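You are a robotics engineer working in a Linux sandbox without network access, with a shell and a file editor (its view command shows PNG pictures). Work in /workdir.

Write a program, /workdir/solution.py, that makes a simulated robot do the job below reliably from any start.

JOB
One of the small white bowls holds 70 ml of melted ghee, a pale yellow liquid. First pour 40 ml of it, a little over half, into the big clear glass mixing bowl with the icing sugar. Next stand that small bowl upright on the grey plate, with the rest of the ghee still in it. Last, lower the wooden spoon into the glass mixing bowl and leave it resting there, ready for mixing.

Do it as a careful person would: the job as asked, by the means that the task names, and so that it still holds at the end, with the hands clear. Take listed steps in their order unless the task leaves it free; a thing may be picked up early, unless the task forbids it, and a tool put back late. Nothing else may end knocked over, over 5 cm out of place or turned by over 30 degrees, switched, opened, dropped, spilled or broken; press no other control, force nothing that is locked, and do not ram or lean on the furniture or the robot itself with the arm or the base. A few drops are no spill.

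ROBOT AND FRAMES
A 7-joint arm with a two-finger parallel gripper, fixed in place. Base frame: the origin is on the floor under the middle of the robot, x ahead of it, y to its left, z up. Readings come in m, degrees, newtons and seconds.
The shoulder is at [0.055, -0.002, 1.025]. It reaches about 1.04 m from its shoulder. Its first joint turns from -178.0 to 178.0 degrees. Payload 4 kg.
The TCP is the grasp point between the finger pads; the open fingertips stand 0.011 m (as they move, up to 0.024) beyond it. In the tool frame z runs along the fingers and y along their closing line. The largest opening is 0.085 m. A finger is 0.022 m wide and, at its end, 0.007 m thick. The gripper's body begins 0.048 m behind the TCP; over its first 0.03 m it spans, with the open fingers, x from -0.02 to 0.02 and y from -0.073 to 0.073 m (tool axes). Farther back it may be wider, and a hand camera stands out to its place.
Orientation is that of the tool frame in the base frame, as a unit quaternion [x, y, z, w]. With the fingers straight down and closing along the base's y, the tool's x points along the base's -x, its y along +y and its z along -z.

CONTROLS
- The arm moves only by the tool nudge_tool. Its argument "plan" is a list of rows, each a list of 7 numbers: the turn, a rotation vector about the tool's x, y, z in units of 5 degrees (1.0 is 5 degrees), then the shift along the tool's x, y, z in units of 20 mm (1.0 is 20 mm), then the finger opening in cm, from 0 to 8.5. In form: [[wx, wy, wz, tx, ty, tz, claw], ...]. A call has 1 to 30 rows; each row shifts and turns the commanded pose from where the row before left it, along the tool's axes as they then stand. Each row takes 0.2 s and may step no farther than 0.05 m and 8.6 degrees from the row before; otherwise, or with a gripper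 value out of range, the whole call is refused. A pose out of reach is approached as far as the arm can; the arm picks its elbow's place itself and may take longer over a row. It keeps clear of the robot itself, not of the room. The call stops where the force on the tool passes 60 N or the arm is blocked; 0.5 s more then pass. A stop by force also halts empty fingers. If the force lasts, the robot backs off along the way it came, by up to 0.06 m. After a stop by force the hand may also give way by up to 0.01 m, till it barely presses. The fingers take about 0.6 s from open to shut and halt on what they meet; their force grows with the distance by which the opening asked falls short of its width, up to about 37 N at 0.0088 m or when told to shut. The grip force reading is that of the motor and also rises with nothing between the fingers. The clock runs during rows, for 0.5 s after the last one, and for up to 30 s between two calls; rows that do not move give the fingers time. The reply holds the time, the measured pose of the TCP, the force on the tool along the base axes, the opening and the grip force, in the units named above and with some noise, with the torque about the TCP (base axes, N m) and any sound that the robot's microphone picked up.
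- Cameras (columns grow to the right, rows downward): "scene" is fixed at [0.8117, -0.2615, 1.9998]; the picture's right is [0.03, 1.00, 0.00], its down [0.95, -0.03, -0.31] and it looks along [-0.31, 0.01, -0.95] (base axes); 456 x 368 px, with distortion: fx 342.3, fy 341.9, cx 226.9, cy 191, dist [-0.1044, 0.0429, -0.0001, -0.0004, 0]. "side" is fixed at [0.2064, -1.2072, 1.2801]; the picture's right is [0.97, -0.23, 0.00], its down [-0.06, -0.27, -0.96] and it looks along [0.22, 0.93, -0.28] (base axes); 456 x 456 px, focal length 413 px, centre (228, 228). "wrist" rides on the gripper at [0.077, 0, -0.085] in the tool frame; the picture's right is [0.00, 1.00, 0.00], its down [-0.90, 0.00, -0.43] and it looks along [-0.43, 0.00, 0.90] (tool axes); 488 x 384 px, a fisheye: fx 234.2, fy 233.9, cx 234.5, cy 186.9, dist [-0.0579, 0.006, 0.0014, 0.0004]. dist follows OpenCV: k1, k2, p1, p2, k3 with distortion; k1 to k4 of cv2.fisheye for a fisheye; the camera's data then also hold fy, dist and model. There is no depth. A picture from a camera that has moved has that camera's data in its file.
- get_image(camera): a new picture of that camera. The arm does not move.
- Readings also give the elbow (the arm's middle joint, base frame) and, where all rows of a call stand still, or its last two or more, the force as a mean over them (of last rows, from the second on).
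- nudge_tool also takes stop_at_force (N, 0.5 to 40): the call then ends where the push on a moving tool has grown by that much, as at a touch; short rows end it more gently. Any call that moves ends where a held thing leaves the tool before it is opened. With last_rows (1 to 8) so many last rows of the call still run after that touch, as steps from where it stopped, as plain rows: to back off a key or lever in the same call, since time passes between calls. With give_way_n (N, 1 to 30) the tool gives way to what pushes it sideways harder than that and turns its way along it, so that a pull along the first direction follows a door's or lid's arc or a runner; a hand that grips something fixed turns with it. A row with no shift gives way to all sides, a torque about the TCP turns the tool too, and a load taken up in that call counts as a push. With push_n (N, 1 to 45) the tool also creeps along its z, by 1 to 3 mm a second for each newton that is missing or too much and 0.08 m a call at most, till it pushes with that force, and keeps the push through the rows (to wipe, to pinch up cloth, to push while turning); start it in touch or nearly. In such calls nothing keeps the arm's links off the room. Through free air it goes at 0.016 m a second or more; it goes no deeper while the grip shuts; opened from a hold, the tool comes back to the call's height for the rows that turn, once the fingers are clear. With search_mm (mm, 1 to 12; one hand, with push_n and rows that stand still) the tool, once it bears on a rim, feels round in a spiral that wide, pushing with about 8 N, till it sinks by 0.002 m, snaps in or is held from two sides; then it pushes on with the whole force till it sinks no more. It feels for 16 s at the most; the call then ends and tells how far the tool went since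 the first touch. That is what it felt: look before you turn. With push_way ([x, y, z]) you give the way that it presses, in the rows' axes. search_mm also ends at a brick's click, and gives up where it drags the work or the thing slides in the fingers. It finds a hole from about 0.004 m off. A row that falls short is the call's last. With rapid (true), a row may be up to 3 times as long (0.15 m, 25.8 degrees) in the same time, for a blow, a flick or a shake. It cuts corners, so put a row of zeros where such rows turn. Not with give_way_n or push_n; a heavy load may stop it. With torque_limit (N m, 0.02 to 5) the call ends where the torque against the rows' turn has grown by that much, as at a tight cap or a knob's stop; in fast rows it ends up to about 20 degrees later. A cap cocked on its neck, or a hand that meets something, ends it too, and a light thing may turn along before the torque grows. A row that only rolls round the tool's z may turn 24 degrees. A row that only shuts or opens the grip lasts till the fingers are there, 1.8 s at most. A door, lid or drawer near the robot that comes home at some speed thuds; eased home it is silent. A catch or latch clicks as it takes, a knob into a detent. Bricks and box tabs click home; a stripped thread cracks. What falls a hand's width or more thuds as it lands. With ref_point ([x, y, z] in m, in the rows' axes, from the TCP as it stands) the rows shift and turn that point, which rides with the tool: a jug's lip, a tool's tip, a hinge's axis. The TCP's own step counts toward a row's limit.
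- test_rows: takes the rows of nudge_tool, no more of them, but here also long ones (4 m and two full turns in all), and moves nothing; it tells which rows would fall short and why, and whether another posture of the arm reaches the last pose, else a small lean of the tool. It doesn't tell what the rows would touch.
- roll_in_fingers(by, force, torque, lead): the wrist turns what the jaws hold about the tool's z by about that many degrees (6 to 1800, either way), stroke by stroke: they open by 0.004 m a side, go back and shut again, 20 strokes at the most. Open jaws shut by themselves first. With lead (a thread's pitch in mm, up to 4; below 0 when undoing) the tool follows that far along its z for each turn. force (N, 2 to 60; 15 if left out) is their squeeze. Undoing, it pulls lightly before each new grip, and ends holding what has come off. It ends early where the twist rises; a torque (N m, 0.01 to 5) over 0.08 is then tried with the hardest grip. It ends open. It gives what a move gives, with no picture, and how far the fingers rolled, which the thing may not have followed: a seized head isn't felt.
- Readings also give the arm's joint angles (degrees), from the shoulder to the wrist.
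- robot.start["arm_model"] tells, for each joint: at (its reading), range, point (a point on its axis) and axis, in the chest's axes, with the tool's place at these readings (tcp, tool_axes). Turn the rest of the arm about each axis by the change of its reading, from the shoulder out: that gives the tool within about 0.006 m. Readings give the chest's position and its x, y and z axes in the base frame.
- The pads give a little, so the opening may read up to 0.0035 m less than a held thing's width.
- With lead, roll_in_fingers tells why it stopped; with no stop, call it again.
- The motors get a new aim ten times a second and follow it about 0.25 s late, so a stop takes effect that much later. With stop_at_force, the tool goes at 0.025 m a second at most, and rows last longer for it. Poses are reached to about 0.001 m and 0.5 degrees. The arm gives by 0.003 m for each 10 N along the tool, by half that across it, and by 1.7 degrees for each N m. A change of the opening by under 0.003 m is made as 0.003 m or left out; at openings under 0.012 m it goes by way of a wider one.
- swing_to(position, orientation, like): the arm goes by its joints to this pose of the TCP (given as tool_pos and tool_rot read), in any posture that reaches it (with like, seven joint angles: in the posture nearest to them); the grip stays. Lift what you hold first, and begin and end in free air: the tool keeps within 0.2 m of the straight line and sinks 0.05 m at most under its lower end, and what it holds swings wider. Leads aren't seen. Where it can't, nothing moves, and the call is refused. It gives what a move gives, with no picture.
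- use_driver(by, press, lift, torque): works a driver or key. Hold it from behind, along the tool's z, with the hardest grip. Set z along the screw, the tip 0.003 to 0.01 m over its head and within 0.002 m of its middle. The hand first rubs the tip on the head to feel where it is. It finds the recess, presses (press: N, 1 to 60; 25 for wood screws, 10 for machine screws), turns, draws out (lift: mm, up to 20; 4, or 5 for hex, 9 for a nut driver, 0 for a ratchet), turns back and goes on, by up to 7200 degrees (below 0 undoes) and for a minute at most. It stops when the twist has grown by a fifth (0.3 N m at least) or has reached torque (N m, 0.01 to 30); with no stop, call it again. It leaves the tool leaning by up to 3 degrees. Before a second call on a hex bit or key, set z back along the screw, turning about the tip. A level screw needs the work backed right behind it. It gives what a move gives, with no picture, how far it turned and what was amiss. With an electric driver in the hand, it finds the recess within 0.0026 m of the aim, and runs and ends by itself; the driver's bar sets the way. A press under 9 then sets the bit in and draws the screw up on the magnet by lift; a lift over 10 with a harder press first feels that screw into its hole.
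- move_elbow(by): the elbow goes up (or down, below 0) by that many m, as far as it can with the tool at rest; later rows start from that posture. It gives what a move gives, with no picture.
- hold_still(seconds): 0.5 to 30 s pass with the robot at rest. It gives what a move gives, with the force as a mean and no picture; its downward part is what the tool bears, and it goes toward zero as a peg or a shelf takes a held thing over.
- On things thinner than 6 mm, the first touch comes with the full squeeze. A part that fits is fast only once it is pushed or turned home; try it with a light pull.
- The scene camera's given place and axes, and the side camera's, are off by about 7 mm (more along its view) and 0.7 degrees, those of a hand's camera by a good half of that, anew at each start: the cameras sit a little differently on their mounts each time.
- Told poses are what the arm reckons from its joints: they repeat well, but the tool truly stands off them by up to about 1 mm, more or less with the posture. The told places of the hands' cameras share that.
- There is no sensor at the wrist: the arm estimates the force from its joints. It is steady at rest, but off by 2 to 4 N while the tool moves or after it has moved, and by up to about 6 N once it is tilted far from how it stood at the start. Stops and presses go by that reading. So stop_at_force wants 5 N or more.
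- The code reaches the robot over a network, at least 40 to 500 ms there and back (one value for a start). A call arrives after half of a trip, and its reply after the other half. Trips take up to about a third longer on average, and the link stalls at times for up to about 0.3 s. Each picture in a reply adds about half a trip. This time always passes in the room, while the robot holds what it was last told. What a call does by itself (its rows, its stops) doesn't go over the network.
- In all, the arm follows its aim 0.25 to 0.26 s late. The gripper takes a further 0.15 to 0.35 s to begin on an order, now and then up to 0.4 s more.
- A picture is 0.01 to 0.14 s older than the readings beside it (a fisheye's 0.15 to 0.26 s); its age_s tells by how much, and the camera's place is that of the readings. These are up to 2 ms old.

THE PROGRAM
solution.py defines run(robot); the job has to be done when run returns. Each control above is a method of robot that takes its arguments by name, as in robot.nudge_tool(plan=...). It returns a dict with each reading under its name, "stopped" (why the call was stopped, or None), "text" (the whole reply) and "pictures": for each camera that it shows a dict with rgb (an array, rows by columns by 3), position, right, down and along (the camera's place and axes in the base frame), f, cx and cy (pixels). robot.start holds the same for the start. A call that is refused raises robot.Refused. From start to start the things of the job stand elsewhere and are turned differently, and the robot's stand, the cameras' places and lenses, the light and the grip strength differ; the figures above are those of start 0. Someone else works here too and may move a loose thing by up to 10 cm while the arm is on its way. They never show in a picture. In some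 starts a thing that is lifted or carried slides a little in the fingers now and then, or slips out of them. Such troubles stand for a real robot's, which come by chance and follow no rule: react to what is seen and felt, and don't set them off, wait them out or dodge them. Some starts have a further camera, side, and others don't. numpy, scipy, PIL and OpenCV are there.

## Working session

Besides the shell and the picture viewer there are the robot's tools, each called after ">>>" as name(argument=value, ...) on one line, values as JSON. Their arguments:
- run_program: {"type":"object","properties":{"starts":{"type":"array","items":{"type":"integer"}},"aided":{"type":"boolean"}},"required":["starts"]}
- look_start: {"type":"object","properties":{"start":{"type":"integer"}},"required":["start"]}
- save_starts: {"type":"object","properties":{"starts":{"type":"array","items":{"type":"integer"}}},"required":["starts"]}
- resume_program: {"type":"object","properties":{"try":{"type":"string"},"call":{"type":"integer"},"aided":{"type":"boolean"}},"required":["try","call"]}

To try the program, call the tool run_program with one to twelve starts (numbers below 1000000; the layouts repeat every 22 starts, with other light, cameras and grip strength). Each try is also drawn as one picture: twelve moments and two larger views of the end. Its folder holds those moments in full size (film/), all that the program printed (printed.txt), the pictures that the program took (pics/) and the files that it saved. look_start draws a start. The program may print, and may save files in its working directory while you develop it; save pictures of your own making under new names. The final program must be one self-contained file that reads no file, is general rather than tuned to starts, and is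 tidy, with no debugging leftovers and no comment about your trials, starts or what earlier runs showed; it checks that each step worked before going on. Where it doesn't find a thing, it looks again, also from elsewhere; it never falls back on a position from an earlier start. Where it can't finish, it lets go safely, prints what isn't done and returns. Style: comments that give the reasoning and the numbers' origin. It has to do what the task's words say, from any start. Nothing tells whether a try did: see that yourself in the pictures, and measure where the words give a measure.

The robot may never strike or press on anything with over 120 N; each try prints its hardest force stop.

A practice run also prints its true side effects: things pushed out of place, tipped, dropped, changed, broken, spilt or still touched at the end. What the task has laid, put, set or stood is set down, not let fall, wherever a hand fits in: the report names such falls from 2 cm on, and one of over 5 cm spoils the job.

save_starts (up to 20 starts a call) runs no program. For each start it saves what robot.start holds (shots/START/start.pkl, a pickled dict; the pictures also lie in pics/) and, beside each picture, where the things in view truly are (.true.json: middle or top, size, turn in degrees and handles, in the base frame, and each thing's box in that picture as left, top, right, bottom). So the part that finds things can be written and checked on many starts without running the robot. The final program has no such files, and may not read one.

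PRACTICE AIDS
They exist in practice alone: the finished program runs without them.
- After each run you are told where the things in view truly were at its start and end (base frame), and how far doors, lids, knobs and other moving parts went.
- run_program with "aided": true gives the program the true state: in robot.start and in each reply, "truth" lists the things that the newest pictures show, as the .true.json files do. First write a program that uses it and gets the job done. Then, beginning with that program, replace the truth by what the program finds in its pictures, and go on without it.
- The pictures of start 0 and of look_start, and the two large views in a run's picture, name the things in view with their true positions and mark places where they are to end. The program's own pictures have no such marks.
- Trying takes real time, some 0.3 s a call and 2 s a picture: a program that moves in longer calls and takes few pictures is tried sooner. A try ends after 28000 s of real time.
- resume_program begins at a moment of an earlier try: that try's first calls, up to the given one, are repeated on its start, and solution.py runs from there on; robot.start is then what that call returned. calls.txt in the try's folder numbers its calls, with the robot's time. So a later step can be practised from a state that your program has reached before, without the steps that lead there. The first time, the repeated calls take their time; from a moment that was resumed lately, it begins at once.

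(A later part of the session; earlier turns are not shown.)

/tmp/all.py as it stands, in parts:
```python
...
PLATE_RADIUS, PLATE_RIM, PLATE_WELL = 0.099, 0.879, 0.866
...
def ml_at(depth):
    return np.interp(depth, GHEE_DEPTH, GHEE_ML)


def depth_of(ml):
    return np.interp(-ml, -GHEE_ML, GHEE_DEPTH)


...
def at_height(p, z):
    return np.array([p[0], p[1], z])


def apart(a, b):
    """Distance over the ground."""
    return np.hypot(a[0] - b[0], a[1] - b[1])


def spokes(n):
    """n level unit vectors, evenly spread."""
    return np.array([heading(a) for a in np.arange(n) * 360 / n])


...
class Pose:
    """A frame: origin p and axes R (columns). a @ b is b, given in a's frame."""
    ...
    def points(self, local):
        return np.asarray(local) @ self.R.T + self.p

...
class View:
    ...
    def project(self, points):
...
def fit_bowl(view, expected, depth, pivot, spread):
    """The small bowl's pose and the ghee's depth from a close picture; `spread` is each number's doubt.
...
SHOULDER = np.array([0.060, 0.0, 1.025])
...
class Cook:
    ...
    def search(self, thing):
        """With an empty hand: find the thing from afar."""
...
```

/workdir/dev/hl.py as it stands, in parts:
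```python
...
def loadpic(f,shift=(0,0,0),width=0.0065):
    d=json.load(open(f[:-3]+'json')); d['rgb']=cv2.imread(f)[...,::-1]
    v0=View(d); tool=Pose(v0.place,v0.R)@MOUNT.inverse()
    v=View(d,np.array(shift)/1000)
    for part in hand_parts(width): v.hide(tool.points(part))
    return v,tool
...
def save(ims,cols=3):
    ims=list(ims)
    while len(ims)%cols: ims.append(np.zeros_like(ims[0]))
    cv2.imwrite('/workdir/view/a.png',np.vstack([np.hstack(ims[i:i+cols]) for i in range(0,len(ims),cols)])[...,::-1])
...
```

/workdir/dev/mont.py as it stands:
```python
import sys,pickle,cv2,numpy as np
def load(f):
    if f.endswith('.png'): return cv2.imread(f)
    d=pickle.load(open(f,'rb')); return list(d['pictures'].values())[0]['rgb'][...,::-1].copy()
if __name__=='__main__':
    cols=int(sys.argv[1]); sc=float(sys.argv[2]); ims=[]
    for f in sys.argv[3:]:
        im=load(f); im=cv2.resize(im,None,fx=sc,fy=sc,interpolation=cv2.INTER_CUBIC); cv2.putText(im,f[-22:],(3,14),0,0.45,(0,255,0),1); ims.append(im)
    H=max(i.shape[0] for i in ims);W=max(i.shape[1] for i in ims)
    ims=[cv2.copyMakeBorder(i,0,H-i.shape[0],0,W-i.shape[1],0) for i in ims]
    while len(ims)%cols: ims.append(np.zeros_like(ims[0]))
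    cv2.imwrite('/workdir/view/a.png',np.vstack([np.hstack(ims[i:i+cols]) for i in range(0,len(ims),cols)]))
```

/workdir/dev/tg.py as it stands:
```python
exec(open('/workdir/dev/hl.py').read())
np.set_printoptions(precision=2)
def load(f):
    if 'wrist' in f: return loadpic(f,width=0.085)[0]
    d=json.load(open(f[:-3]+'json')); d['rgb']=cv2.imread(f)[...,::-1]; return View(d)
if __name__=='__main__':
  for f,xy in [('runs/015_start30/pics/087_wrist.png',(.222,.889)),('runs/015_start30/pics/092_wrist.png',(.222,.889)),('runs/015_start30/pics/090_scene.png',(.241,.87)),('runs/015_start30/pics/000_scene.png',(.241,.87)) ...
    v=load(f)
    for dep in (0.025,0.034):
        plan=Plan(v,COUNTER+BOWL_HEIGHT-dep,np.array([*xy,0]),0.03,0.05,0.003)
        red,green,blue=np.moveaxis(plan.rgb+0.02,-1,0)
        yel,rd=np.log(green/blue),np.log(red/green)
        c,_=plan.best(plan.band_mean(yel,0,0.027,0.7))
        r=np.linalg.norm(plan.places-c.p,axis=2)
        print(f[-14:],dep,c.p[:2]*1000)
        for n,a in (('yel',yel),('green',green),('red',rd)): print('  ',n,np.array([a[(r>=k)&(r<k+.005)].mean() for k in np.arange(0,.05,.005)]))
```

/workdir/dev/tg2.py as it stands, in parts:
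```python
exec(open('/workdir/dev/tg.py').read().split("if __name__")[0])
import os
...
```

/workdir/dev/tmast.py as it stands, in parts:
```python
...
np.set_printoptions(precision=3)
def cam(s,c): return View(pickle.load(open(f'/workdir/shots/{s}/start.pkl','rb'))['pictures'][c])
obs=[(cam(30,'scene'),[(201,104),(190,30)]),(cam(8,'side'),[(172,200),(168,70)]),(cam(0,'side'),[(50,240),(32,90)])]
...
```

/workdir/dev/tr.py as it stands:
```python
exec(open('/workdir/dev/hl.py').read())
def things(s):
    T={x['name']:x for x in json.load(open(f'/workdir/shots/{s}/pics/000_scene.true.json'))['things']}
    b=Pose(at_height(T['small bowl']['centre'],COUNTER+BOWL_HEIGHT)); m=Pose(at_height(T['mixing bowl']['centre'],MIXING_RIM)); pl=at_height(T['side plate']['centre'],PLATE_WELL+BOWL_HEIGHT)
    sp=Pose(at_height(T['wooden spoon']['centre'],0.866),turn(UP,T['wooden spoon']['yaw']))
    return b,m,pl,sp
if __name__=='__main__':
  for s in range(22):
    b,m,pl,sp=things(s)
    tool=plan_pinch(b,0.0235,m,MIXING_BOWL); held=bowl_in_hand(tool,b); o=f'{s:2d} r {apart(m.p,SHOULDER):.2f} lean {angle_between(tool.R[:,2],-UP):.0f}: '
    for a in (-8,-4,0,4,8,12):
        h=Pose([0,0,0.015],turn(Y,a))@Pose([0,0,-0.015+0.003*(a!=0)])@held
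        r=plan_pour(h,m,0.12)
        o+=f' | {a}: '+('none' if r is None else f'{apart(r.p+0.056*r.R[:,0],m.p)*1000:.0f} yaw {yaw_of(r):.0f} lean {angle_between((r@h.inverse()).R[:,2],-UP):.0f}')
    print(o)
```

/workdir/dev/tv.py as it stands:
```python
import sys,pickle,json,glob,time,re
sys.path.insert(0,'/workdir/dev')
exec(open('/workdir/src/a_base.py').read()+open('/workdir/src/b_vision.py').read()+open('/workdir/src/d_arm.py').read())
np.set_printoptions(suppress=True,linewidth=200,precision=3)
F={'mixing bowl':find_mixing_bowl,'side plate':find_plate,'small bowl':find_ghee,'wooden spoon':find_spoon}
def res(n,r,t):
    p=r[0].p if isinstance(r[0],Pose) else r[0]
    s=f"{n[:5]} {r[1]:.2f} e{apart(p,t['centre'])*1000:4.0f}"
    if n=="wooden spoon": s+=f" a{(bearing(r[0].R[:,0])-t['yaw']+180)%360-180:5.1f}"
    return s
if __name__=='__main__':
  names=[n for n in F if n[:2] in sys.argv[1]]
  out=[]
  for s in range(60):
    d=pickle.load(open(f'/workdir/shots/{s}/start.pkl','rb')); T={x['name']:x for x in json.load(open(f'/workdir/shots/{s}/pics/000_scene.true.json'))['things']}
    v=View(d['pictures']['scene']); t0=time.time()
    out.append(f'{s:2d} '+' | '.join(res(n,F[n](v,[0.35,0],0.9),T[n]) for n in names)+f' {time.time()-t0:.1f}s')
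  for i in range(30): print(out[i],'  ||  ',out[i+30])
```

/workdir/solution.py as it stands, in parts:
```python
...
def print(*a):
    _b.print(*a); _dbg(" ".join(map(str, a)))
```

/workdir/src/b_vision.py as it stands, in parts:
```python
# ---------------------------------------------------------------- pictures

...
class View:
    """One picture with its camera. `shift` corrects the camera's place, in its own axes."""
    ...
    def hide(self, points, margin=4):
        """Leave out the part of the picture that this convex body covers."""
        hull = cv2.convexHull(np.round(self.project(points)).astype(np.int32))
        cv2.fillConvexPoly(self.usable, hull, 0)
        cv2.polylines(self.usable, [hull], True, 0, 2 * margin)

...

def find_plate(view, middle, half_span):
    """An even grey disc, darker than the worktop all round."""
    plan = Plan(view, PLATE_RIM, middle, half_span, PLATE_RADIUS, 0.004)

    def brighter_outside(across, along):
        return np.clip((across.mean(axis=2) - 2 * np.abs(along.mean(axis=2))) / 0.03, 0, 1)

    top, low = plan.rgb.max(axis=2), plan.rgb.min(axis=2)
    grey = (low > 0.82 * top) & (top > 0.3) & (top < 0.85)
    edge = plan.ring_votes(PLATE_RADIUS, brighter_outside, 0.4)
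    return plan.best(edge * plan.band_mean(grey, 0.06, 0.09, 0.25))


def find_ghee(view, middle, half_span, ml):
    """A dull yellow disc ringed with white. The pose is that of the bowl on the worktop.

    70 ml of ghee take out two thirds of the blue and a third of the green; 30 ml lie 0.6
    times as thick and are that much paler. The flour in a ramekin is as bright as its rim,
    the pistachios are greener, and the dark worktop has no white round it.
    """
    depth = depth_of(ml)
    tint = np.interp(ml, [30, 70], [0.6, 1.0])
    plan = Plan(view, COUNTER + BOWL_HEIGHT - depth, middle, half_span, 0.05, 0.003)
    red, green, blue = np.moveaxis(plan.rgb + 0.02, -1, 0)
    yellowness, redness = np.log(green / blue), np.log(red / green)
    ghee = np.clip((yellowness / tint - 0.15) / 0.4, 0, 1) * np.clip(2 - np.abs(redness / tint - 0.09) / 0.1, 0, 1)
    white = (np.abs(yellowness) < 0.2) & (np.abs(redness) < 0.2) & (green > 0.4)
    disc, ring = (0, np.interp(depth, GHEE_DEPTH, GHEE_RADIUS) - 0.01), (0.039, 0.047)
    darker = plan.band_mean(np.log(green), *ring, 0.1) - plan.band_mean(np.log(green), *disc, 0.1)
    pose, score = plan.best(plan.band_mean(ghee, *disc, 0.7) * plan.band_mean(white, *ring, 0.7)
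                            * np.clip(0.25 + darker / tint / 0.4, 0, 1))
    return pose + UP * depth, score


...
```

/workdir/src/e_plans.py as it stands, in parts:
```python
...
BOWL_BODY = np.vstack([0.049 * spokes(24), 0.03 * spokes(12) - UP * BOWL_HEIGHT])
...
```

>>> run_program(starts=[30,52,47,48,50,51,57,58,59,45,46,54])

```text
start 30: the program ran to its end; ended at 206 s after 118 calls; force stops 0; side effects: none; picture: runs/017_start30/film.png
truly, at the start (base frame, m): small bowl middle [0.23, 0.892, 0.888], turned 15.0 degrees; mixing bowl middle [0.45, 0.7, 0.919], turned 0.0 degrees; side plate middle [0.16, 0.339, 0.87], turned 118.0 degrees; wooden spoon middle [0.646, 0.29, 0.868], turned -171.0 degrees; dish of chopped pistachios middle [0.05, 0.6, 0.875], turned 0.0 degrees
truly, at the end (base frame, m): small bowl middle [0.161, 0.342, 0.894], turned -103.0 degrees; mixing bowl middle [0.45, 0.7, 0.919], turned 0.0 degrees; side plate middle [0.16, 0.339, 0.87], turned 118.0 degrees; wooden spoon middle [0.397, 0.712, 0.945], turned -15.0 degrees; pinch bowl middle [0.261, 0.663, 0.881], turned 0.0 degrees; fluted ramekin middle [0.23, 0.737, 0.879], turned 0.0 degrees; place mat middle [0.466, 0.76, 0.861], its own corners [[0.299, 0.52, 0.862], [0.632, 0.52, 0.862], [0.632, 1.0, 0.862], [0.299, 1.0, 0.862]], 100% lying open
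truly, parts that move: kitchen scale tare button slides from 0 (shut) to 2 (open) mm: -0 at the start, -0 to -0 on the way, -0 at the end
Poured about 39 ml of ghee; 32 ml are left.
Could not yet stand the small bowl on the plate: the bowl has slid too far for the way to the plate.
The small bowl stands on the plate.
The spoon rests in the mixing bowl.

start 52: the program ran to its end; ended at 175 s after 85 calls; force stops 0; side effects: none; picture: runs/017_start52/film.png
truly, at the start (base frame, m): small bowl middle [0.23, 0.892, 0.888], turned 15.0 degrees; mixing bowl middle [0.45, 0.7, 0.919], turned 0.0 degrees; side plate middle [0.16, 0.339, 0.87], turned 118.0 degrees; wooden spoon middle [0.646, 0.29, 0.868], turned -171.0 degrees
truly, at the end (base frame, m): small bowl middle [0.169, 0.341, 0.894], turned -109.0 degrees; mixing bowl middle [0.45, 0.7, 0.919], turned 0.0 degrees; side plate middle [0.16, 0.339, 0.87], turned 118.0 degrees; wooden spoon middle [0.398, 0.71, 0.943], turned -13.0 degrees; pinch bowl middle [0.261, 0.663, 0.881], turned 0.0 degrees; fluted ramekin middle [0.23, 0.737, 0.879], turned 0.0 degrees; place mat middle [0.466, 0.76, 0.861], its own corners [[0.299, 0.52, 0.862], [0.632, 0.52, 0.862], [0.632, 1.0, 0.862], [0.299, 1.0, 0.862]], 100% lying open
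truly, parts that move: kitchen scale tare button slides from 0 (shut) to 2 (open) mm: -0 at the start, -0 to -0 on the way, -0 at the end
Poured about 40 ml of ghee; 31 ml are left.
The small bowl stands on the plate.
The spoon rests in the mixing bowl.

start 47: the program ran to its end; ended at 252 s after 141 calls; force stops 0; side effects: none; picture: runs/017_start47/film.png
truly, at the start (base frame, m): small bowl middle [0.78, 0.3, 0.888], turned -128.0 degrees; mixing bowl middle [0.682, 0.049, 0.919], turned 105.0 degrees; side plate middle [0.248, 0.262, 0.87], turned 90.0 degrees; wooden spoon middle [0.271, 0.014, 0.868], turned -15.0 degrees; pinch bowl middle [0.563, 0.289, 0.881], turned -90.0 degrees; fluted ramekin middle [0.637, 0.32, 0.879], turned -90.0 degrees; place mat middle [0.66, 0.084, 0.861], its own corners [[0.42, 0.251, 0.862], [0.42, -0.082, 0.862], [0.9, -0.082, 0.862], [0.9, 0.251, 0.862]], 100% lying open; dish of chopped pistachios middle [0.5, 0.5, 0.875], turned -90.0 degrees
truly, at the end (base frame, m): small bowl middle [0.252, 0.266, 0.894], turned -124.0 degrees; mixing bowl middle [0.682, 0.049, 0.919], turned 105.0 degrees; side plate middle [0.248, 0.262, 0.87], turned 90.0 degrees; wooden spoon middle [0.674, 0.1, 0.942], turned -85.0 degrees; place mat middle [0.66, 0.084, 0.861], its own corners [[0.42, 0.251, 0.862], [0.42, -0.082, 0.862], [0.9, -0.082, 0.862], [0.9, 0.251, 0.862]], 100% lying open; spatula middle [0.53, -0.185, 0.864], turned -8.0 degrees; pinch bowl middle [0.563, 0.289, 0.881], turned -90.0 degrees
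truly, parts that move: kitchen scale tare button slides from 0 (shut) to 2 (open) mm: -0 at the start, -0 to -0 on the way, -0 at the end
Poured about 38 ml of ghee; 32 ml are left.
The small bowl stands on the plate.
Could not yet lay the spoon into the mixing bowl: stopped in row 5: the held thing left the tool; the commanded pose is now the measured one.
Could not yet lay the spoon into the mixing bowl: stopped in row 5: the held thing left the tool; the commanded pose is now the measured one.
The spoon rests in the mixing bowl.

start 48: the program ran to its end; ended at 213 s after 133 calls; force stops 0; side effects: none; picture: runs/017_start48/film.png
truly, at the start (base frame, m): small bowl middle [0.839, 0.231, 0.888], turned -159.0 degrees; mixing bowl middle [0.854, -0.005, 0.919], turned -81.0 degrees; side plate middle [0.292, 0.463, 0.87], turned 93.0 degrees; wooden spoon middle [0.319, 0.077, 0.868], turned -24.0 degrees; pinch bowl middle [0.613, 0.239, 0.881], turned -90.0 degrees
truly, at the end (base frame, m): small bowl middle [0.293, 0.46, 0.894], turned -111.0 degrees; mixing bowl middle [0.854, -0.008, 0.919], turned -83.0 degrees; side plate middle [0.292, 0.463, 0.87], turned 93.0 degrees; wooden spoon middle [0.841, 0.042, 0.944], turned -73.0 degrees; place mat middle [0.71, 0.034, 0.861], its own corners [[0.47, 0.201, 0.862], [0.47, -0.132, 0.862], [0.95, -0.133, 0.862], [0.95, 0.2, 0.862]], 100% lying open; pinch bowl middle [0.613, 0.239, 0.881], turned -90.0 degrees; spatula middle [0.58, -0.235, 0.864], turned -8.0 degrees; fluted ramekin middle [0.687, 0.27, 0.879], turned -90.0 degrees
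truly, parts that move: kitchen scale tare button slides from 0 (shut) to 2 (open) mm: -0 at the start, -0 to -0 on the way, -0 at the end; dial turns from 0 (shut) to 355 (open) degrees: 0 at the start, 0 to 0 on the way, 0 at the end
Could not yet pour 40 ml of ghee into the mixing bowl: the bowl is sliding out of the fingers.
Poured about 41 ml of ghee; 31 ml are left.
The small bowl stands on the plate.
The spoon rests in the mixing bowl.

start 50: the program ran to its end; ended at 156 s after 85 calls; force stops 0; side effects: none; picture: runs/017_start50/film.png
truly, at the start (base frame, m): small bowl middle [0.83, -0.223, 0.888], turned -93.0 degrees; mixing bowl middle [0.65, -0.45, 0.919], turned -90.0 degrees; side plate middle [0.354, -0.139, 0.87], turned 71.0 degrees; wooden spoon middle [0.263, -0.673, 0.868], turned 71.0 degrees; dish of chopped pistachios middle [0.55, -0.05, 0.875], turned -90.0 degrees
truly, at the end (base frame, m): small bowl middle [0.35, -0.14, 0.894], turned -150.0 degrees; mixing bowl middle [0.65, -0.45, 0.919], turned -90.0 degrees; side plate middle [0.354, -0.139, 0.87], turned 71.0 degrees; wooden spoon middle [0.679, -0.414, 0.944], turned -129.0 degrees; pinch bowl middle [0.613, -0.261, 0.881], turned -90.0 degrees; fluted ramekin middle [0.687, -0.23, 0.879], turned -90.0 degrees; place mat middle [0.71, -0.466, 0.861], its own corners [[0.47, -0.3, 0.862], [0.47, -0.632, 0.862], [0.95, -0.633, 0.862], [0.95, -0.3, 0.862]], 100% lying open
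truly, parts that move: kitchen scale tare button slides from 0 (shut) to 2 (open) mm: -0 at the start, -0 to -0 on the way, -0 at the end
Poured about 39 ml of ghee; 31 ml are left.
The small bowl stands on the plate.
The spoon rests in the mixing bowl.

start 51: the program ran to its end; ended at 236 s after 135 calls; force stops 0; side effects: none; picture: runs/017_start51/film.png
truly, at the start (base frame, m): small bowl middle [0.731, 0.395, 0.888], turned -90.0 degrees; mixing bowl middle [0.795, 0.167, 0.919], turned 169.0 degrees; side plate middle [0.24, 0.497, 0.87], turned -53.0 degrees; wooden spoon middle [0.34, 0.009, 0.868], turned -80.0 degrees; spatula middle [0.53, -0.085, 0.864], turned -8.0 degrees; place mat middle [0.66, 0.184, 0.861], its own corners [[0.42, 0.351, 0.862], [0.42, 0.018, 0.862], [0.9, 0.017, 0.862], [0.9, 0.35, 0.862]], 100% lying open
truly, at the end (base frame, m): small bowl middle [0.239, 0.499, 0.894], turned -70.0 degrees; mixing bowl middle [0.796, 0.167, 0.919], turned 169.0 degrees; side plate middle [0.24, 0.497, 0.87], turned -53.0 degrees; wooden spoon middle [0.743, 0.155, 0.942], turned 13.0 degrees; place mat middle [0.66, 0.184, 0.861], its own corners [[0.42, 0.351, 0.862], [0.42, 0.018, 0.862], [0.9, 0.017, 0.862], [0.9, 0.35, 0.862]], 100% lying open; spatula middle [0.53, -0.085, 0.864], turned -8.0 degrees; pinch bowl middle [0.563, 0.389, 0.881], turned -90.0 degrees
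truly, parts that move: kitchen scale tare button slides from 0 (shut) to 2 (open) mm: -0 at the start, -0 to -0 on the way, -0 at the end; dial turns from 0 (shut) to 355 (open) degrees: 0 at the start, 0 to 0 on the way, 0 at the end
Poured about 40 ml of ghee; 31 ml are left.
Could not yet stand the small bowl on the plate: the bowl has slid too far for the way to the plate.
The small bowl stands on the plate.
Could not yet lay the spoon into the mixing bowl: the spoon is not where it was.
The spoon rests in the mixing bowl.

start 57: the program ran to its end; ended at 167 s after 87 calls; force stops 0; side effects: none; picture: runs/017_start57/film.png
truly, at the start (base frame, m): small bowl middle [0.845, -0.212, 0.888], turned 71.0 degrees; mixing bowl middle [0.731, -0.438, 0.919], turned 89.0 degrees; side plate middle [0.322, -0.351, 0.87], turned -24.0 degrees; wooden spoon middle [0.273, -0.686, 0.868], turned 90.0 degrees
truly, at the end (base frame, m): small bowl middle [0.329, -0.349, 0.894], turned 34.0 degrees; mixing bowl middle [0.731, -0.438, 0.919], turned 89.0 degrees; side plate middle [0.322, -0.351, 0.87], turned -24.0 degrees; wooden spoon middle [0.766, -0.4, 0.942], turned -139.0 degrees; pinch bowl middle [0.613, -0.211, 0.881], turned -90.0 degrees; place mat middle [0.71, -0.416, 0.861], its own corners [[0.47, -0.25, 0.862], [0.47, -0.583, 0.862], [0.95, -0.583, 0.862], [0.95, -0.25, 0.862]], 100% lying open; fluted ramekin middle [0.687, -0.18, 0.879], turned -90.0 degrees
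truly, parts that move: kitchen scale tare button slides from 0 (shut) to 2 (open) mm: -0 at the start, -0 to -0 on the way, -0 at the end; dial turns from 0 (shut) to 355 (open) degrees: 0 at the start, 0 to 0 on the way, 0 at the end
Poured about 39 ml of ghee; 32 ml are left.
The small bowl stands on the plate.
The spoon rests in the mixing bowl.

start 58: the program ran to its end; ended at 208 s after 101 calls; force stops 0; side effects: none; picture: runs/017_start58/film.png
truly, at the start (base frame, m): small bowl middle [0.885, -0.112, 0.888], turned -96.0 degrees; mixing bowl middle [0.742, -0.423, 0.919], turned -180.0 degrees; side plate middle [0.385, -0.02, 0.87], turned 129.0 degrees; wooden spoon middle [0.376, -0.558, 0.868], turned 87.0 degrees; dish of chopped pistachios middle [0.6, 0.0, 0.875], turned -90.0 degrees; pinch bowl middle [0.663, -0.211, 0.881], turned -90.0 degrees
truly, at the end (base frame, m): small bowl middle [0.383, -0.015, 0.894], turned -122.0 degrees; mixing bowl middle [0.742, -0.423, 0.919], turned -180.0 degrees; side plate middle [0.385, -0.02, 0.87], turned 129.0 degrees; wooden spoon middle [0.764, -0.376, 0.942], turned -106.0 degrees; pinch bowl middle [0.663, -0.211, 0.881], turned -90.0 degrees; fluted ramekin middle [0.737, -0.18, 0.879], turned -90.0 degrees; place mat middle [0.76, -0.416, 0.861], its own corners [[0.52, -0.249, 0.862], [0.52, -0.582, 0.862], [1.0, -0.582, 0.862], [1.0, -0.249, 0.862]], 100% lying open
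truly, parts that move: kitchen scale tare button slides from 0 (shut) to 2 (open) mm: -0 at the start, -0 to -0 on the way, -0 at the end
Poured about 40 ml of ghee; 31 ml are left.
The small bowl stands on the plate.
Could not yet lay the spoon into the mixing bowl: the spoon is not where it was.
The spoon rests in the mixing bowl.

start 59: the program ran to its end; ended at 284 s after 148 calls; force stops 0; side effects: none; picture: runs/017_start59/film.png
truly, at the start (base frame, m): small bowl middle [0.798, -0.242, 0.888], turned -48.0 degrees; mixing bowl middle [0.8, -0.483, 0.919], turned -90.0 degrees; side plate middle [0.286, -0.315, 0.87], turned 81.0 degrees; wooden spoon middle [0.298, -0.727, 0.868], turned 48.0 degrees
truly, at the end (base frame, m): small bowl middle [0.285, -0.315, 0.894], turned -88.0 degrees; mixing bowl middle [0.8, -0.483, 0.919], turned -90.0 degrees; side plate middle [0.286, -0.315, 0.87], turned 81.0 degrees; wooden spoon middle [0.807, -0.435, 0.945], turned -111.0 degrees; pinch bowl middle [0.613, -0.261, 0.881], turned -90.0 degrees; place mat middle [0.71, -0.466, 0.861], its own corners [[0.47, -0.299, 0.862], [0.47, -0.632, 0.862], [0.95, -0.633, 0.862], [0.95, -0.3, 0.862]], 100% lying open; fluted ramekin middle [0.687, -0.23, 0.879], turned -90.0 degrees
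truly, parts that move: kitchen scale tare button slides from 0 (shut) to 2 (open) mm: -0 at the start, -0 to -0 on the way, -0 at the end
Poured about 40 ml of ghee; 30 ml are left.
Could not yet stand the small bowl on the plate: the plate is not where it was.
The small bowl stands on the plate.
The spoon rests in the mixing bowl.

start 45: the program ran to its end; ended at 196 s after 106 calls; force stops 0; side effects: none; picture: runs/017_start45/film.png
truly, at the start (base frame, m): small bowl middle [0.798, -0.245, 0.888], turned 67.0 degrees; mixing bowl middle [0.746, -0.475, 0.919], turned 88.0 degrees; side plate middle [0.312, -0.204, 0.87], turned 106.0 degrees; wooden spoon middle [0.411, -0.516, 0.869], turned 163.0 degrees
truly, at the end (base frame, m): small bowl middle [0.325, -0.21, 0.894], turned 5.0 degrees; mixing bowl middle [0.746, -0.475, 0.919], turned 88.0 degrees; side plate middle [0.312, -0.204, 0.87], turned 106.0 degrees; wooden spoon middle [0.775, -0.436, 0.943], turned -126.0 degrees; pinch bowl middle [0.613, -0.261, 0.881], turned -90.0 degrees; fluted ramekin middle [0.687, -0.23, 0.879], turned -90.0 degrees; place mat middle [0.71, -0.466, 0.861], its own corners [[0.47, -0.3, 0.862], [0.47, -0.632, 0.862], [0.95, -0.633, 0.862], [0.95, -0.3, 0.862]], 100% lying open
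truly, parts that move: kitchen scale tare button slides from 0 (shut) to 2 (open) mm: -0 at the start, -0 to -0 on the way, -0 at the end
Poured about 38 ml of ghee; 32 ml are left.
The small bowl stands on the plate.
Could not yet lay the spoon into the mixing bowl: stopped in row 3: the held thing left the tool; the commanded pose is now the measured one.
The spoon rests in the mixing bowl.

start 46: the program ran to its end; ended at 147 s after 84 calls; force stops 0; side effects: none; picture: runs/017_start46/film.png
truly, at the start (base frame, m): small bowl middle [0.803, -0.169, 0.888], turned 108.0 degrees; mixing bowl middle [0.663, -0.5, 0.919], turned -12.0 degrees; side plate middle [0.326, -0.144, 0.87], turned 89.0 degrees; wooden spoon middle [0.306, -0.521, 0.868], turned -138.0 degrees; dish of chopped pistachios middle [0.55, -0.05, 0.875], turned -90.0 degrees; pestle middle [0.53, 0.15, 0.879], turned -82.0 degrees; ramekin of semolina middle [0.67, -0.04, 0.883], turned -90.0 degrees; mortar middle [0.69, 0.15, 0.905], turned -90.0 degrees
truly, at the end (base frame, m): small bowl middle [0.328, -0.151, 0.894], turned 44.0 degrees; mixing bowl middle [0.663, -0.5, 0.919], turned -12.0 degrees; side plate middle [0.326, -0.144, 0.87], turned 89.0 degrees; wooden spoon middle [0.63, -0.475, 0.944], turned -40.0 degrees; pinch bowl middle [0.613, -0.261, 0.881], turned -90.0 degrees; place mat middle [0.71, -0.466, 0.861], its own corners [[0.47, -0.3, 0.862], [0.47, -0.632, 0.862], [0.95, -0.633, 0.862], [0.95, -0.3, 0.862]], 100% lying open; fluted ramekin middle [0.687, -0.23, 0.879], turned -90.0 degrees
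truly, parts that move: utensil drawer slides from 0 (shut) to 340 (open) mm: 0 at the start, 0 to 0 on the way, 0 at the end; kitchen scale tare button slides from 0 (shut) to 2 (open) mm: -0 at the start, -0 to -0 on the way, -0 at the end; linen drawer slides from 0 (shut) to 340 (open) mm: 0 at the start, 0 to 0 on the way, 0 at the end
Poured about 38 ml of ghee; 32 ml are left.
The small bowl stands on the plate.
The spoon rests in the mixing bowl.

start 54: the program ran to its end; ended at 153 s after 90 calls; force stops 0; side effects: none; picture: runs/017_start54/film.png
truly, at the start (base frame, m): small bowl middle [0.851, 0.238, 0.888], turned -85.0 degrees; mixing bowl middle [0.765, -0.105, 0.919], turned 72.0 degrees; side plate middle [0.278, 0.174, 0.87], turned -75.0 degrees; wooden spoon middle [0.304, -0.098, 0.868], turned -179.0 degrees; pinch bowl middle [0.613, 0.139, 0.881], turned -90.0 degrees
truly, at the end (base frame, m): small bowl middle [0.277, 0.173, 0.894], turned -114.0 degrees; mixing bowl middle [0.765, -0.106, 0.919], turned 72.0 degrees; side plate middle [0.278, 0.174, 0.87], turned -75.0 degrees; wooden spoon middle [0.752, -0.059, 0.943], turned -69.0 degrees; place mat middle [0.71, -0.066, 0.861], its own corners [[0.47, 0.1, 0.862], [0.47, -0.232, 0.862], [0.95, -0.233, 0.862], [0.95, 0.1, 0.862]], 100% lying open; pinch bowl middle [0.613, 0.139, 0.881], turned -90.0 degrees; fluted ramekin middle [0.687, 0.17, 0.879], turned -90.0 degrees; spatula middle [0.58, -0.335, 0.864], turned -8.0 degrees
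truly, parts that move: kitchen scale tare button slides from 0 (shut) to 2 (open) mm: -0 at the start, -0 to -0 on the way, -0 at the end
Poured about 41 ml of ghee; 30 ml are left.
The small bowl stands on the plate.
The spoon rests in the mixing bowl.
```

```bash
cd /workdir; for s in runs/01[57]_start*; do echo ${s#runs/} $(grep -m1 "#examine" $s/debug.txt | sed 's/np.float64//g' | sed -E 's/(\.[0-9])[0-9]+/\1/g'); done | paste - -; grep -v "^#standing" runs/017_start48/debug.txt; grep -v "^#bowl\|^#standing" runs/017_start59/debug.txt; cat dev/x_weigh.py | head -50
```

```text
015_start25 #examine shift [0.8 2.3 7.2] ml [(69.6), (71.7)]	015_start28 #examine shift [-1.6 5.6 1.9 ] ml [(69.4), (72.2)]
015_start29 #examine shift [ 5.7 3.2 -2.7] ml [(70.0), (71.6)]	015_start30 #examine shift [-1.3 0.3 -3.3] ml [(69.7), (73.0)]
015_start31 #examine shift [1.0 1.0 2.9] ml [(69.1), (71.0)]	015_start32 #examine shift [2.2 2.3 5.3] ml [(69.5), (71.8)]
015_start34 #examine shift [-0.6 0.4 5.5] ml [(69.0), (70.7)]	015_start35 #examine shift [2.4 5.9 0.5] ml [(69.9), (70.2)]
015_start37 #examine shift [-3.3 1.9 -0.5] ml [(69.1), (71.5)]	015_start39 #examine shift [-0.3 1.3 -1.7] ml [(69.3), (70.9)]
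015_start41 #examine shift [-1.1 3.5 -5.9] ml [(68.2), (71.7)]	015_start42 #examine shift [ 0.2 -4.3 -0.1] ml [(69.6), (71.4)]
017_start30 #examine shift [-1.8 2.1 -4.0] ml [(69.5), (71.9)]	017_start45 #examine shift [3.6 2.9 4.2] ml [(69.6), (71.0)]
017_start46 #examine shift [ 1.7 1.1 -3.0 ] ml [(68.3), (71.8)]	017_start47 #examine shift [ 3.3 -2.3 2.0] ml [(68.8), (70.9)]
017_start48 #examine shift [ 2.6 -1.0 8.4] ml [(69.8), (72.9)]	017_start50 #examine shift [-2.6 3.9 6.3] ml [(69.3), (71.5)]
017_start51 #examine shift [-3.9 2.7 0.7] ml [(70.7), (71.0)]	017_start52 #examine shift [-2.0 -2.8 1.9] ml [(69.5), (71.5)]
017_start54 #examine shift [-2.6 -2.0 3.0 ] ml [(70.1), (72.3)]	017_start57 #examine shift [ 2.4 0.4 -0.1] ml [(70.3), (71.2)]
017_start58 #examine shift [ 0.0 0.0 -2.9] ml [(69.0), (72.4)]	017_start59 #examine shift [ 0.9 -6.2 4.2] ml [(68.7), (70.5)]
#spot mixing bowl 0.65 [846.  -4.]
#spot bowl of ghee 0.97 [835. 231.]
#spot plate 0.95 [286. 468.]
#spot bowl of ghee 0.90 [838. 234.]
#examine shift [ 2.68490537 -1.05821907  8.45480599] ml [np.float64(69.84108993014539), np.float64(72.95027076716363)]
#bowl overlap 19.1 tilt 2.1 ml 62.4 score 0.99 w 0.0065 [-1.4 43.2 18.8]
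#bowl overlap 19.9 tilt 0.5 ml 66.1 score 0.99 w 0.0065 [-1.  43.2 18. ]
#bowl overlap 16.1 tilt 3.3 ml 65.7 score 0.98 w 0.006 [-1.5 43.2 21.8]
#bowl overlap 14.5 tilt 0.5 ml 57.4 score 1.00 w 0.006 [-2.7 43.2 23.1]
#bowl overlap 15.9 tilt 1.1 ml 67.5 score 1.00 w 0.006 [-2.1 43.2 21.6]
#spot mixing bowl 0.71 [858.  -4.]
#bowl overlap 14.5 tilt 2.6 ml 38.3 score 1.00 w 0.006 [-2.1 43.2 22.8]
#bowl overlap 14.2 tilt 0.1 ml 38.5 score 0.99 w 0.006 [-2.6 43.2 22.9]
#tilt 47.7 aim 38.1 after 41.9 misread 0.8 keep 31.4
#bowl overlap 13.7 tilt 1.0 ml 38.1 score 1.00 w 0.006 [-2.1 43.2 23.8]
#spot mixing bowl 0.71 [854.  -4.]
Could not yet pour 40 ml of ghee into the mixing bowl: the bowl is sliding out of the fingers.
#set down False gap -4.8
#spot bowl of ghee 0.96 [839. 237.]
#examine shift [ 3.73461132 -1.83657443  7.42684747] ml [np.float64(39.46569491172649), np.float64(42.79280107119302)]
#bowl overlap 24.8 tilt 0.8 ml 36.6 score 0.95 w 0.0072 [ 0.5 43.2 12.9]
#bowl overlap 24.9 tilt 0.7 ml 38.5 score 0.96 w 0.0072 [ 0.7 43.2 12.9]
#bowl overlap 24.7 tilt 0.9 ml 38.0 score 0.97 w 0.0072 [ 0.5 43.2 12.9]
#bowl overlap 24.9 tilt 0.5 ml 41.2 score 0.99 w 0.0072 [ 0.3 43.2 12.6]
#bowl overlap 24.4 tilt 0.3 ml 38.7 score 1.00 w 0.0067 [-0.3 43.2 12.8]
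#spot mixing bowl 0.64 [858.  -4.]
#bowl overlap 23.6 tilt 0.7 ml 31.3 score 1.00 w 0.0067 [-0.5 43.2 13.7]
#tilt 50.4 aim 31.4 after 33.5 misread 0.6 keep 31.4
#bowl overlap 24.0 tilt 0.1 ml 31.0 score 1.00 w 0.0067 [-0.4 43.2 13.3]
#spot mixing bowl 0.70 [858.  -4.]
#bowl overlap 23.8 tilt 3.8 ml 28.1 score 1.00 w 0.0065 [ 0.4 43.2 13.6]
#bowl overlap 23.7 tilt 0.3 ml 28.4 score 1.00 w 0.0065 [ 0.4 43.2 13.8]
#tilt 51.3 aim 31.4 after 30.8 misread 0.6 keep 31.4
Poured about 41 ml of ghee; 31 ml are left.
#bowl overlap 22.3 tilt 5.0 ml 27.8 score 1.00 w 0.0065 [ 0.6 43.2 14.8]
#bowl overlap 22.0 tilt 0.2 ml 35.9 score 0.97 w 0.006 [ 1.1 43.2 15.3]
#bowl overlap 22.7 tilt 0.2 ml 38.8 score 0.98 w 0.006 [ 1.5 43.2 14.7]
#bowl overlap 22.7 tilt 0.4 ml 28.9 score 0.96 w 0.006 [ 1.7 43.2 14.9]
#loose 0.85 0.86
#bowl overlap 23.4 tilt 0.3 ml 31.6 score 0.85 w 0.006 [ 2.3 43.2 14.3]
#bowl overlap 23.6 tilt 0.4 ml 25.3 score 0.98 w 0.006 [ 2.3 43.2 14.2]
#spot plate 0.85 [294. 460.]
#set down True gap -0.3
#bowl overlap 22.9 tilt 0.2 ml 28.7 score 0.98 w 0.006 [ 2.4 43.2 15. ]
#spot plate 0.92 [294. 468.]
#spot plate 0.93 [298. 464.]
The small bowl stands on the plate.
#spot mixing bowl 0.69 [850.  -8.]
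#spoon in 0.00
#spot wooden spoon 0.53 [308.  76.]
#spot wooden spoon 0.80 [313.  80.]
#spoon lying 0.68 2.6 along -3
#spoon lying 0.67 0.4 along 0
#spot mixing bowl 0.62 [850.  -8.]
#spoon down True [0. 4. 4.] lean -5
#spot mixing bowl 0.65 [850.  -8.]
#spoon in 0.77
The spoon rests in the mixing bowl.
#spot mixing bowl 0.80 [ 806. -488.]
#spot bowl of ghee 0.97 [ 808. -258.]
#spot plate 0.83 [ 302. -332.]
#spot bowl of ghee 0.99 [ 790. -240.]
#examine shift [ 0.97496058 -6.24165834  4.27958935] ml [np.float64(68.7991128563098), np.float64(70.56236292726255)]
#spot mixing bowl 0.82 [ 802. -488.]
#tilt 48.4 aim 36.3 after 37.0 misread 0.3 keep 29.7
#spot mixing bowl 0.83 [ 802. -488.]
#tilt 51.4 aim 29.7 after 29.6 misread 0.1 keep 29.7
Poured about 40 ml of ghee; 30 ml are left.
#spot plate 0.40 [ 302. -320.]
#spot plate 0.53 [ 302. -332.]
Could not yet stand the small bowl on the plate: the plate is not where it was.
#set down True gap -2.6
#spot plate 0.83 [ 302. -332.]
#spot plate 0.90 [ 286. -316.]
#spot bowl of ghee 1.00 [ 792. -248.]
#spot bowl of ghee 1.00 [ 792. -248.]
#examine shift [ 1.04140123 -5.87355028  4.0056662 ] ml [np.float64(30.019608216119558), np.float64(31.547102601304655)]
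#spot plate 1.00 [ 286. -316.]
#set down True gap -0.5
#spot plate 1.00 [ 286. -320.]
#spot plate 0.97 [ 286. -320.]
The small bowl stands on the plate.
#spot mixing bowl 0.75 [ 794. -480.]
#spoon in 0.01
#spot wooden spoon 0.58 [ 308. -744.]
#spot wooden spoon 0.65 [ 295. -731.]
#spoon lying 0.56 0.9 along 3
#spoon lying 0.52 1.0 along 0
#spoon down True [ 0. -1.  2.] lean -40
#spot wooden spoon 0.77 [ 292. -582.]
#spoon lying 0.76 2.1 along -6
#spoon lying 0.64 0.2 along -9
#spot mixing bowl 0.71 [ 802. -480.]
#spoon down True [1. 0. 5.] lean 5
#spot mixing bowl 0.69 [ 802. -484.]
#spoon in 0.76
The spoon rests in the mixing bowl.


def run(robot):
    cook = Cook(robot)
    T = robot.start["truth"]
    D = {(0.587, -0.394): 0.25, (0.757, -0.452): 0.2, (0.588, -0.431): 0.2, (0.746, -0.475): 0.15, (0.663, -0.5): 0.15, (0.639, -0.472): 0.15}
    m = [t for t in T if t["name"] == "mixing bowl"][0]["centre"]
    sc = [dict(centre=[0.92, D[min(D, key=lambda k: apart(k, m))], 0.87])]
    for _ in range(8):
        try:
            cook.pour_ghee()
            break
        except Trouble as t:
            print("trouble", t)
            cook.recover()
    c = np.array(sc[0]["centre"])
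    spot = at_height(c - 0.03 * outward(c), 0.878 + BOWL_HEIGHT)
    standing = plan_stand(cook.held, spot)
    cook.move_bowl([lifted(cook.bowl(), cook.held)])
    cook.carry_bowl(lifted(standing, cook.held))
    cook.check_bowl(0)
    cook.move_bowl([standing + UP * 0.04], step=0.015)
    cook.set_bowl_down(standing)
    cook.arm.opening = 0.085
    cook.arm.rise()
    for d in (0.13, 0.2):
        cook.arm.follow(viewpoint(standing.p, d))
        fit = cook.see_standing_bowl(Pose(standing.p))
        print("standing", ml_at(fit.depth))
```

```bash
cd /workdir; cat > dev/tprior.py <<'EOF'
exec(open('/workdir/dev/tr.py').read().split("if __name__")[0])
import os
for s in (45,46,48,50,52,57,58,59):
    run=f'/workdir/runs/017_start{s}'
    b=things(s)[0]
    sh=[float(x) for x in re.search(r'shift \[(.*?)\]',open(run+'/debug.txt').read()).group(1).split()]
    fs=sorted(glob.glob(run+'/pics/*wrist.png'))
    o=f'{s}'
    for f in fs[1:6]:
        v,tool=loadpic(f,sh,0.085)
        if abs(np.linalg.norm(tool.p-b.p)-0.13)>0.02: continue
        o+=' | '+' '.join('%.1f'%ml_at(fit_bowl(v,b,depth_of(ml),b,[0.006,0.006,0.003,0,0,0,0.004]).depth) for ml in (35,45,55,70,85,100))
    print(o)
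EOF
python dev/tprior.py; ls runs | head -40 | tr '\n' ' '; grep -h "standing\|weigh" runs/00[6-9]*/printed.txt runs/01[01]*/printed.txt 2>/dev/null | head -30
```

```text
45 | 69.6 69.6 69.6 69.6 69.6 69.6 | 71.1 71.1 71.1 71.1 71.1 71.1
46 | 68.4 68.4 68.3 68.4 68.4 68.4 | 71.8 71.8 71.8 71.9 71.9 71.9
48 | 69.8 69.8 69.8 69.9 69.9 69.9 | 73.0 73.0 73.0 73.0 73.0 73.0
50 | 69.3 69.3 69.3 69.3 69.4 69.4 | 71.6 71.6 71.6 71.6 71.6 71.6
52 | 69.5 69.5 69.5 69.5 69.6 69.5 | 71.5 71.5 71.5 71.5 71.5 71.5
57 | 70.4 70.4 70.4 70.4 70.4 70.4 | 71.2 71.2 71.2 71.2 71.2 71.2
58 | 69.0 69.0 69.0 69.0 69.1 69.1 | 72.5 72.5 72.5 72.5 72.5 72.5
59 | 68.8 68.8 68.8 68.8 68.8 68.8 | 70.5 70.5 70.5 70.5 70.6 70.6
003_start0 004_start0 005_start0 006_start0 006_start2 006_start6 006_start9 007_start0 007_start11 007_start22 008_start1 008_start11 008_start16 008_start2 008_start21 008_start9 010_start23 010_start3 011_start0 011_start1 011_start11 011_start16 011_start2 011_start9 012_start10 012_start12 012_start13 012_start14 012_start17 012_start19 012_start20 012_start4 012_start5 012_start6 012_start7 012_start8 013_start12 013_start19 013_start5 014_start0     cook.carry_bowl(lifted(standing, cook.held))
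standing 31.926921510297404
standing 33.505057565619055
    cook.carry_bowl(lifted(standing, cook.held))
    cook.carry_bowl(lifted(standing, cook.held))
standing 32.32321399633118
standing 32.57813700591431
standing 31.36821129673463
standing 32.4438158967169
```

```bash
cd /workdir; ls runs/017_start59/pics | grep png | sed -n 18,30p | tr '\n' ' '; for s in runs/01[57]_start*; do echo ${s#runs/} $(sed -n '/^Poured/,/stands on/p' $s/debug.txt | grep "spot plate" | awk '{print $3}'); done | paste - -; f=$(ls runs/017_start59/pics/*scene.png | sed -n 2p); n=$(basename $f | cut -c1-3); python dev/mont.py 3 1 $(ls runs/017_start59/pics/*wrist.png | awk -F/ -v n=$n 'substr($NF,1,3)+0<n+0' | tail -2) $f
```

```text
057_wrist.png 060_wrist.png 062_wrist.png 065_wrist.png 066_scene.png 082_wrist.png 085_wrist.png 087_wrist.png 090_wrist.png 092_wrist.png 095_wrist.png 097_wrist.png 100_wrist.png 015_start25 0.99 1.00 1.00 0.93	015_start28 1.00 1.00 1.00 1.00 1.00 1.00
015_start29 0.84 0.90 0.90	015_start30 0.80 0.81 0.81 0.81 0.80 0.81 0.80 0.80 0.80 0.80 0.80 0.80 0.81
015_start31 0.96 1.00 1.00 0.93	015_start32 1.00 0.99 0.77
015_start34 0.98 0.97 0.90	015_start35 0.80 1.00 1.00
015_start37 0.28 0.60 0.96 1.00	015_start39 1.00 0.90 1.00 0.97
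015_start41 0.99 0.84 0.97 1.00	015_start42 0.99 0.88 1.00 1.00
017_start30 0.81 0.95 0.79 0.78	017_start45 0.86 0.98 1.00
017_start46 0.98 1.00 0.98	017_start47 1.00 1.00 0.93
017_start48 0.85 0.92 0.93	017_start50 1.00 1.00 0.99
017_start51 0.87 0.89 0.91 0.96	017_start52 0.86 0.96 0.89
017_start54 1.00 0.99 0.76	017_start57 0.85 1.00 0.98
017_start58 0.99 0.99 0.98	017_start59 0.40 0.53 0.83 0.90 1.00 1.00 0.97
```

View /workdir/view/a.png

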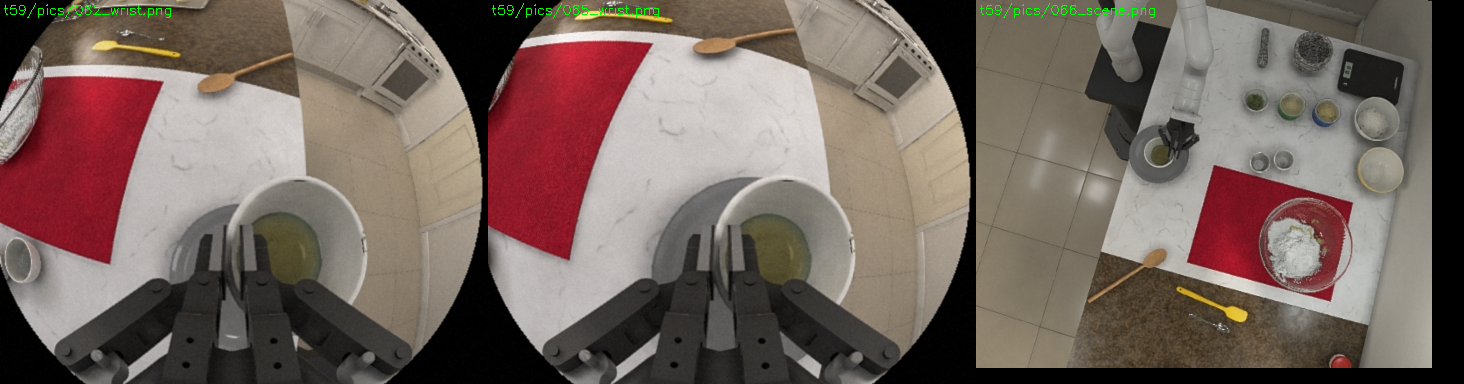

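```bash
cd /workdir; cat > dev/tpl.py <<'EOF'
exec(open('/workdir/dev/tg.py').read().split("if __name__")[0])
exec(open('/workdir/dev/tr.py').read().split("if __name__")[0].split('\n',1)[1])
src=open('/workdir/src/b_vision.py').read(); src=src[src.index('def find_plate'):src.index('def find_ghee')]
F={}
for ls in (0.4,0.3,0.25):
    exec(src.replace('brighter_outside, 0.4',f'brighter_outside, {ls}')); F[ls]=find_plate
if sys.argv[1]=='a':
  for run,s in (('015_start37',37),('017_start59',59),('015_start35',35),('017_start57',57),('017_start45',45)):
    b,m,pl,sp=things(s)
    sh=[float(x) for x in re.search(r'shift \[(.*?)\]',open(f'/workdir/runs/{run}/debug.txt').read()).group(1).split()]
    held=None
    for f in sorted(glob.glob(f'/workdir/runs/{run}/pics/*wrist.png')):
        v,tool=loadpic(f,sh)
        if apart(tool.p,pl)>0.09 or tool.p[2]>0.99: continue
        R=tool.R; c=tool.p+R@np.array([0,.0432,.018]); v.hide(Pose(c).points(BOWL_BODY),6)
        print(run,f[-13:],'z %.3f'%tool.p[2],*['%.2f e%.0f'%(r[1],apart(r[0].p,pl)*1000) for r in (F[ls](v,pl,.14) for ls in F)])
else:
  worst={ls:[] for ls in F}
  for s in range(0,60,2):
    b,m,pl,sp=things(s)
    d=pickle.load(open(f'/workdir/shots/{s}/start.pkl','rb')); v=View(d['pictures']['scene']); p=F[0.4](v,pl,.1)[0]
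    v.hide(Pose(p.p).points(0.12*spokes(24)))
    for ls in F: worst[ls].append(F[ls](v,SHOULDER+.25*X,.95)[1])
  print('scene false',{ls:np.sort(w)[-3:] for ls,w in worst.items()})
  worst={ls:[] for ls in F}
  for s in (45,46,47,50,51,54):
    b,m,pl,sp=things(s)
    for f in sorted(glob.glob(f'/workdir/runs/017_start{s}/pics/*wrist.png'))[::3]:
        v,tool=loadpic(f,width=0.04); v.hide(Pose(at_height(pl,PLATE_RIM)).points(0.12*spokes(24)))
        for ls in F: worst[ls].append(F[ls](v,tool.p,.45)[1])
  print('wrist false',{ls:np.sort(w)[-3:] for ls,w in worst.items()})
EOF
python dev/tpl.py a & python dev/tpl.py b > /tmp/r.txt; wait; cat /tmp/r.txt
```

```text
015_start37 079_wrist.png z 0.968 0.17 e9 0.22 e9 0.27 e9
015_start37 083_wrist.png z 0.925 0.79 e8 0.79 e8 0.79 e8
017_start59 065_wrist.png z 0.966 0.31 e16 0.41 e16 0.49 e16
017_start59 117_wrist.png z 0.960 1.00 e6 1.00 e6 1.00 e6
017_start59 121_wrist.png z 0.919 1.00 e4 1.00 e4 1.00 e4
015_start35 060_wrist.png z 0.967 0.74 e9 0.98 e8 1.00 e8
015_start35 063_wrist.png z 0.928 1.00 e4 1.00 e4 1.00 e4
017_start57 065_wrist.png z 0.967 0.80 e8 1.00 e4 1.00 e4
017_start57 068_wrist.png z 0.926 1.00 e4 1.00 e4 1.00 e4
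017_start45 067_wrist.png z 0.970 0.76 e13 0.94 e12 0.94 e12
017_start45 071_wrist.png z 0.927 0.95 e9 0.99 e12 0.99 e12
scene false {0.4: array([0.57, 0.57, 0.61]), 0.3: array([0.57, 0.61, 0.64]), 0.25: array([0.57, 0.61, 0.64])}
wrist false {0.4: array([0.71, 0.72, 0.95]), 0.3: array([0.86, 0.86, 0.98]), 0.25: array([0.86, 0.95, 0.98])}
```

```bash
cd /workdir; cat > dev/tpl2.py <<'EOF'
import sys; sys.argv.append('x')
exec(open('/workdir/dev/tpl.py').read().split("if sys.argv")[0])
find_plate=F[0.4]
R=[]
for s in range(0,60,2):
    b,m,pl,sp=things(s)
    d=pickle.load(open(f'/workdir/shots/{s}/start.pkl','rb')); v=View(d['pictures']['scene']); p,ts=find_plate(v,pl,.1)
    v.hide(Pose(p.p).points(0.12*spokes(24)))
    q,sc=find_plate(v,SHOULDER+.25*X,.95); R.append((sc,f's{s} true {ts:.2f} d {apart(q.p,pl):.2f}',v,q))
R.sort(key=lambda r:-r[0]); R=R[:3]; W=[]
for s in (45,46,47,50,51,54):
    b,m,pl,sp=things(s)
    for f in sorted(glob.glob(f'/workdir/runs/017_start{s}/pics/*wrist.png'))[::3]:
        v,tool=loadpic(f,width=0.04); v.hide(Pose(at_height(pl,PLATE_RIM)).points(0.12*spokes(24)))
        q,sc=find_plate(v,tool.p,.45); W.append((sc,f'{s} {f[-13:]} d {apart(q.p,pl):.2f}',v,q))
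W.sort(key=lambda r:-r[0]); ims=[]
for sc,t,v,q in R+W[:6]:
    im=np.zeros((384,488,3),np.uint8); a=v.rgb.astype(np.uint8); im[:a.shape[0],:a.shape[1]]=a
    cv2.polylines(im,[v.project(q.points(PLATE_RADIUS*spokes(40))).astype(np.int32)],True,(0,255,0),1); cv2.putText(im,f'{sc:.2f} {t}',(3,14),0,.5,(0,255,0)); ims.append(im)
save(ims,3)
EOF
python dev/tpl2.py; python dev/tv.py si | cut -c1-70 | awk '{print $1,$3,$4,$5,"|",$(NF-4),$(NF-3),$(NF-2),$(NF-1)}' | paste - - -
```

```text
0 0.83 e 37 | side 0.74 e 21	1 0.99 e 21 | side 0.91 e 5	2 0.85 e 16 | side 0.79 e 7
3 0.93 e 19 | side 1.00 e 9	4 0.95 e 2 | side 0.82 e 5	5 0.98 e 8 | side 0.99 e 15
6 0.99 e 14 | side 0.98 e 21	7 0.89 e 13 | side 0.74 e 24	8 0.82 e 12 | side 0.95 e 15
9 0.86 e 25 | side 0.88 e 12	10 0.78 e 33 | side 0.99 e 25	11 0.99 e 11 | side 0.87 e 16
12 0.68 e 5 | side 0.98 e 23	13 0.92 e 5 | side 0.43 e 476	14 0.98 e 3 | side 0.74 e 15
15 0.76 e 14 | side 0.98 e 15	16 0.91 e 12 | side 0.99 e 12	17 0.78 e 21 | side 0.49 e 10
18 0.96 e 11 | side 0.95 e 8	19 0.88 e 13 | side 0.98 e 5	20 0.99 e 2 | side 0.88 e 9
21 0.72 e 4 | side 0.88 e 2	22 0.87 e 14 | side 0.77 e 2	23 0.92 e 13 | side 0.77 e 24
24 0.94 e 8 | side 0.40 e 602	25 0.90 e 14 | side 0.74 e 14	26 0.73 e 22 | side 0.72 e 9
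27 1.00 e 9 | side 0.97 e 17	28 0.99 e 8 | side 0.96 e 12	29 0.78 e 5 | side 0.83 e 23
```

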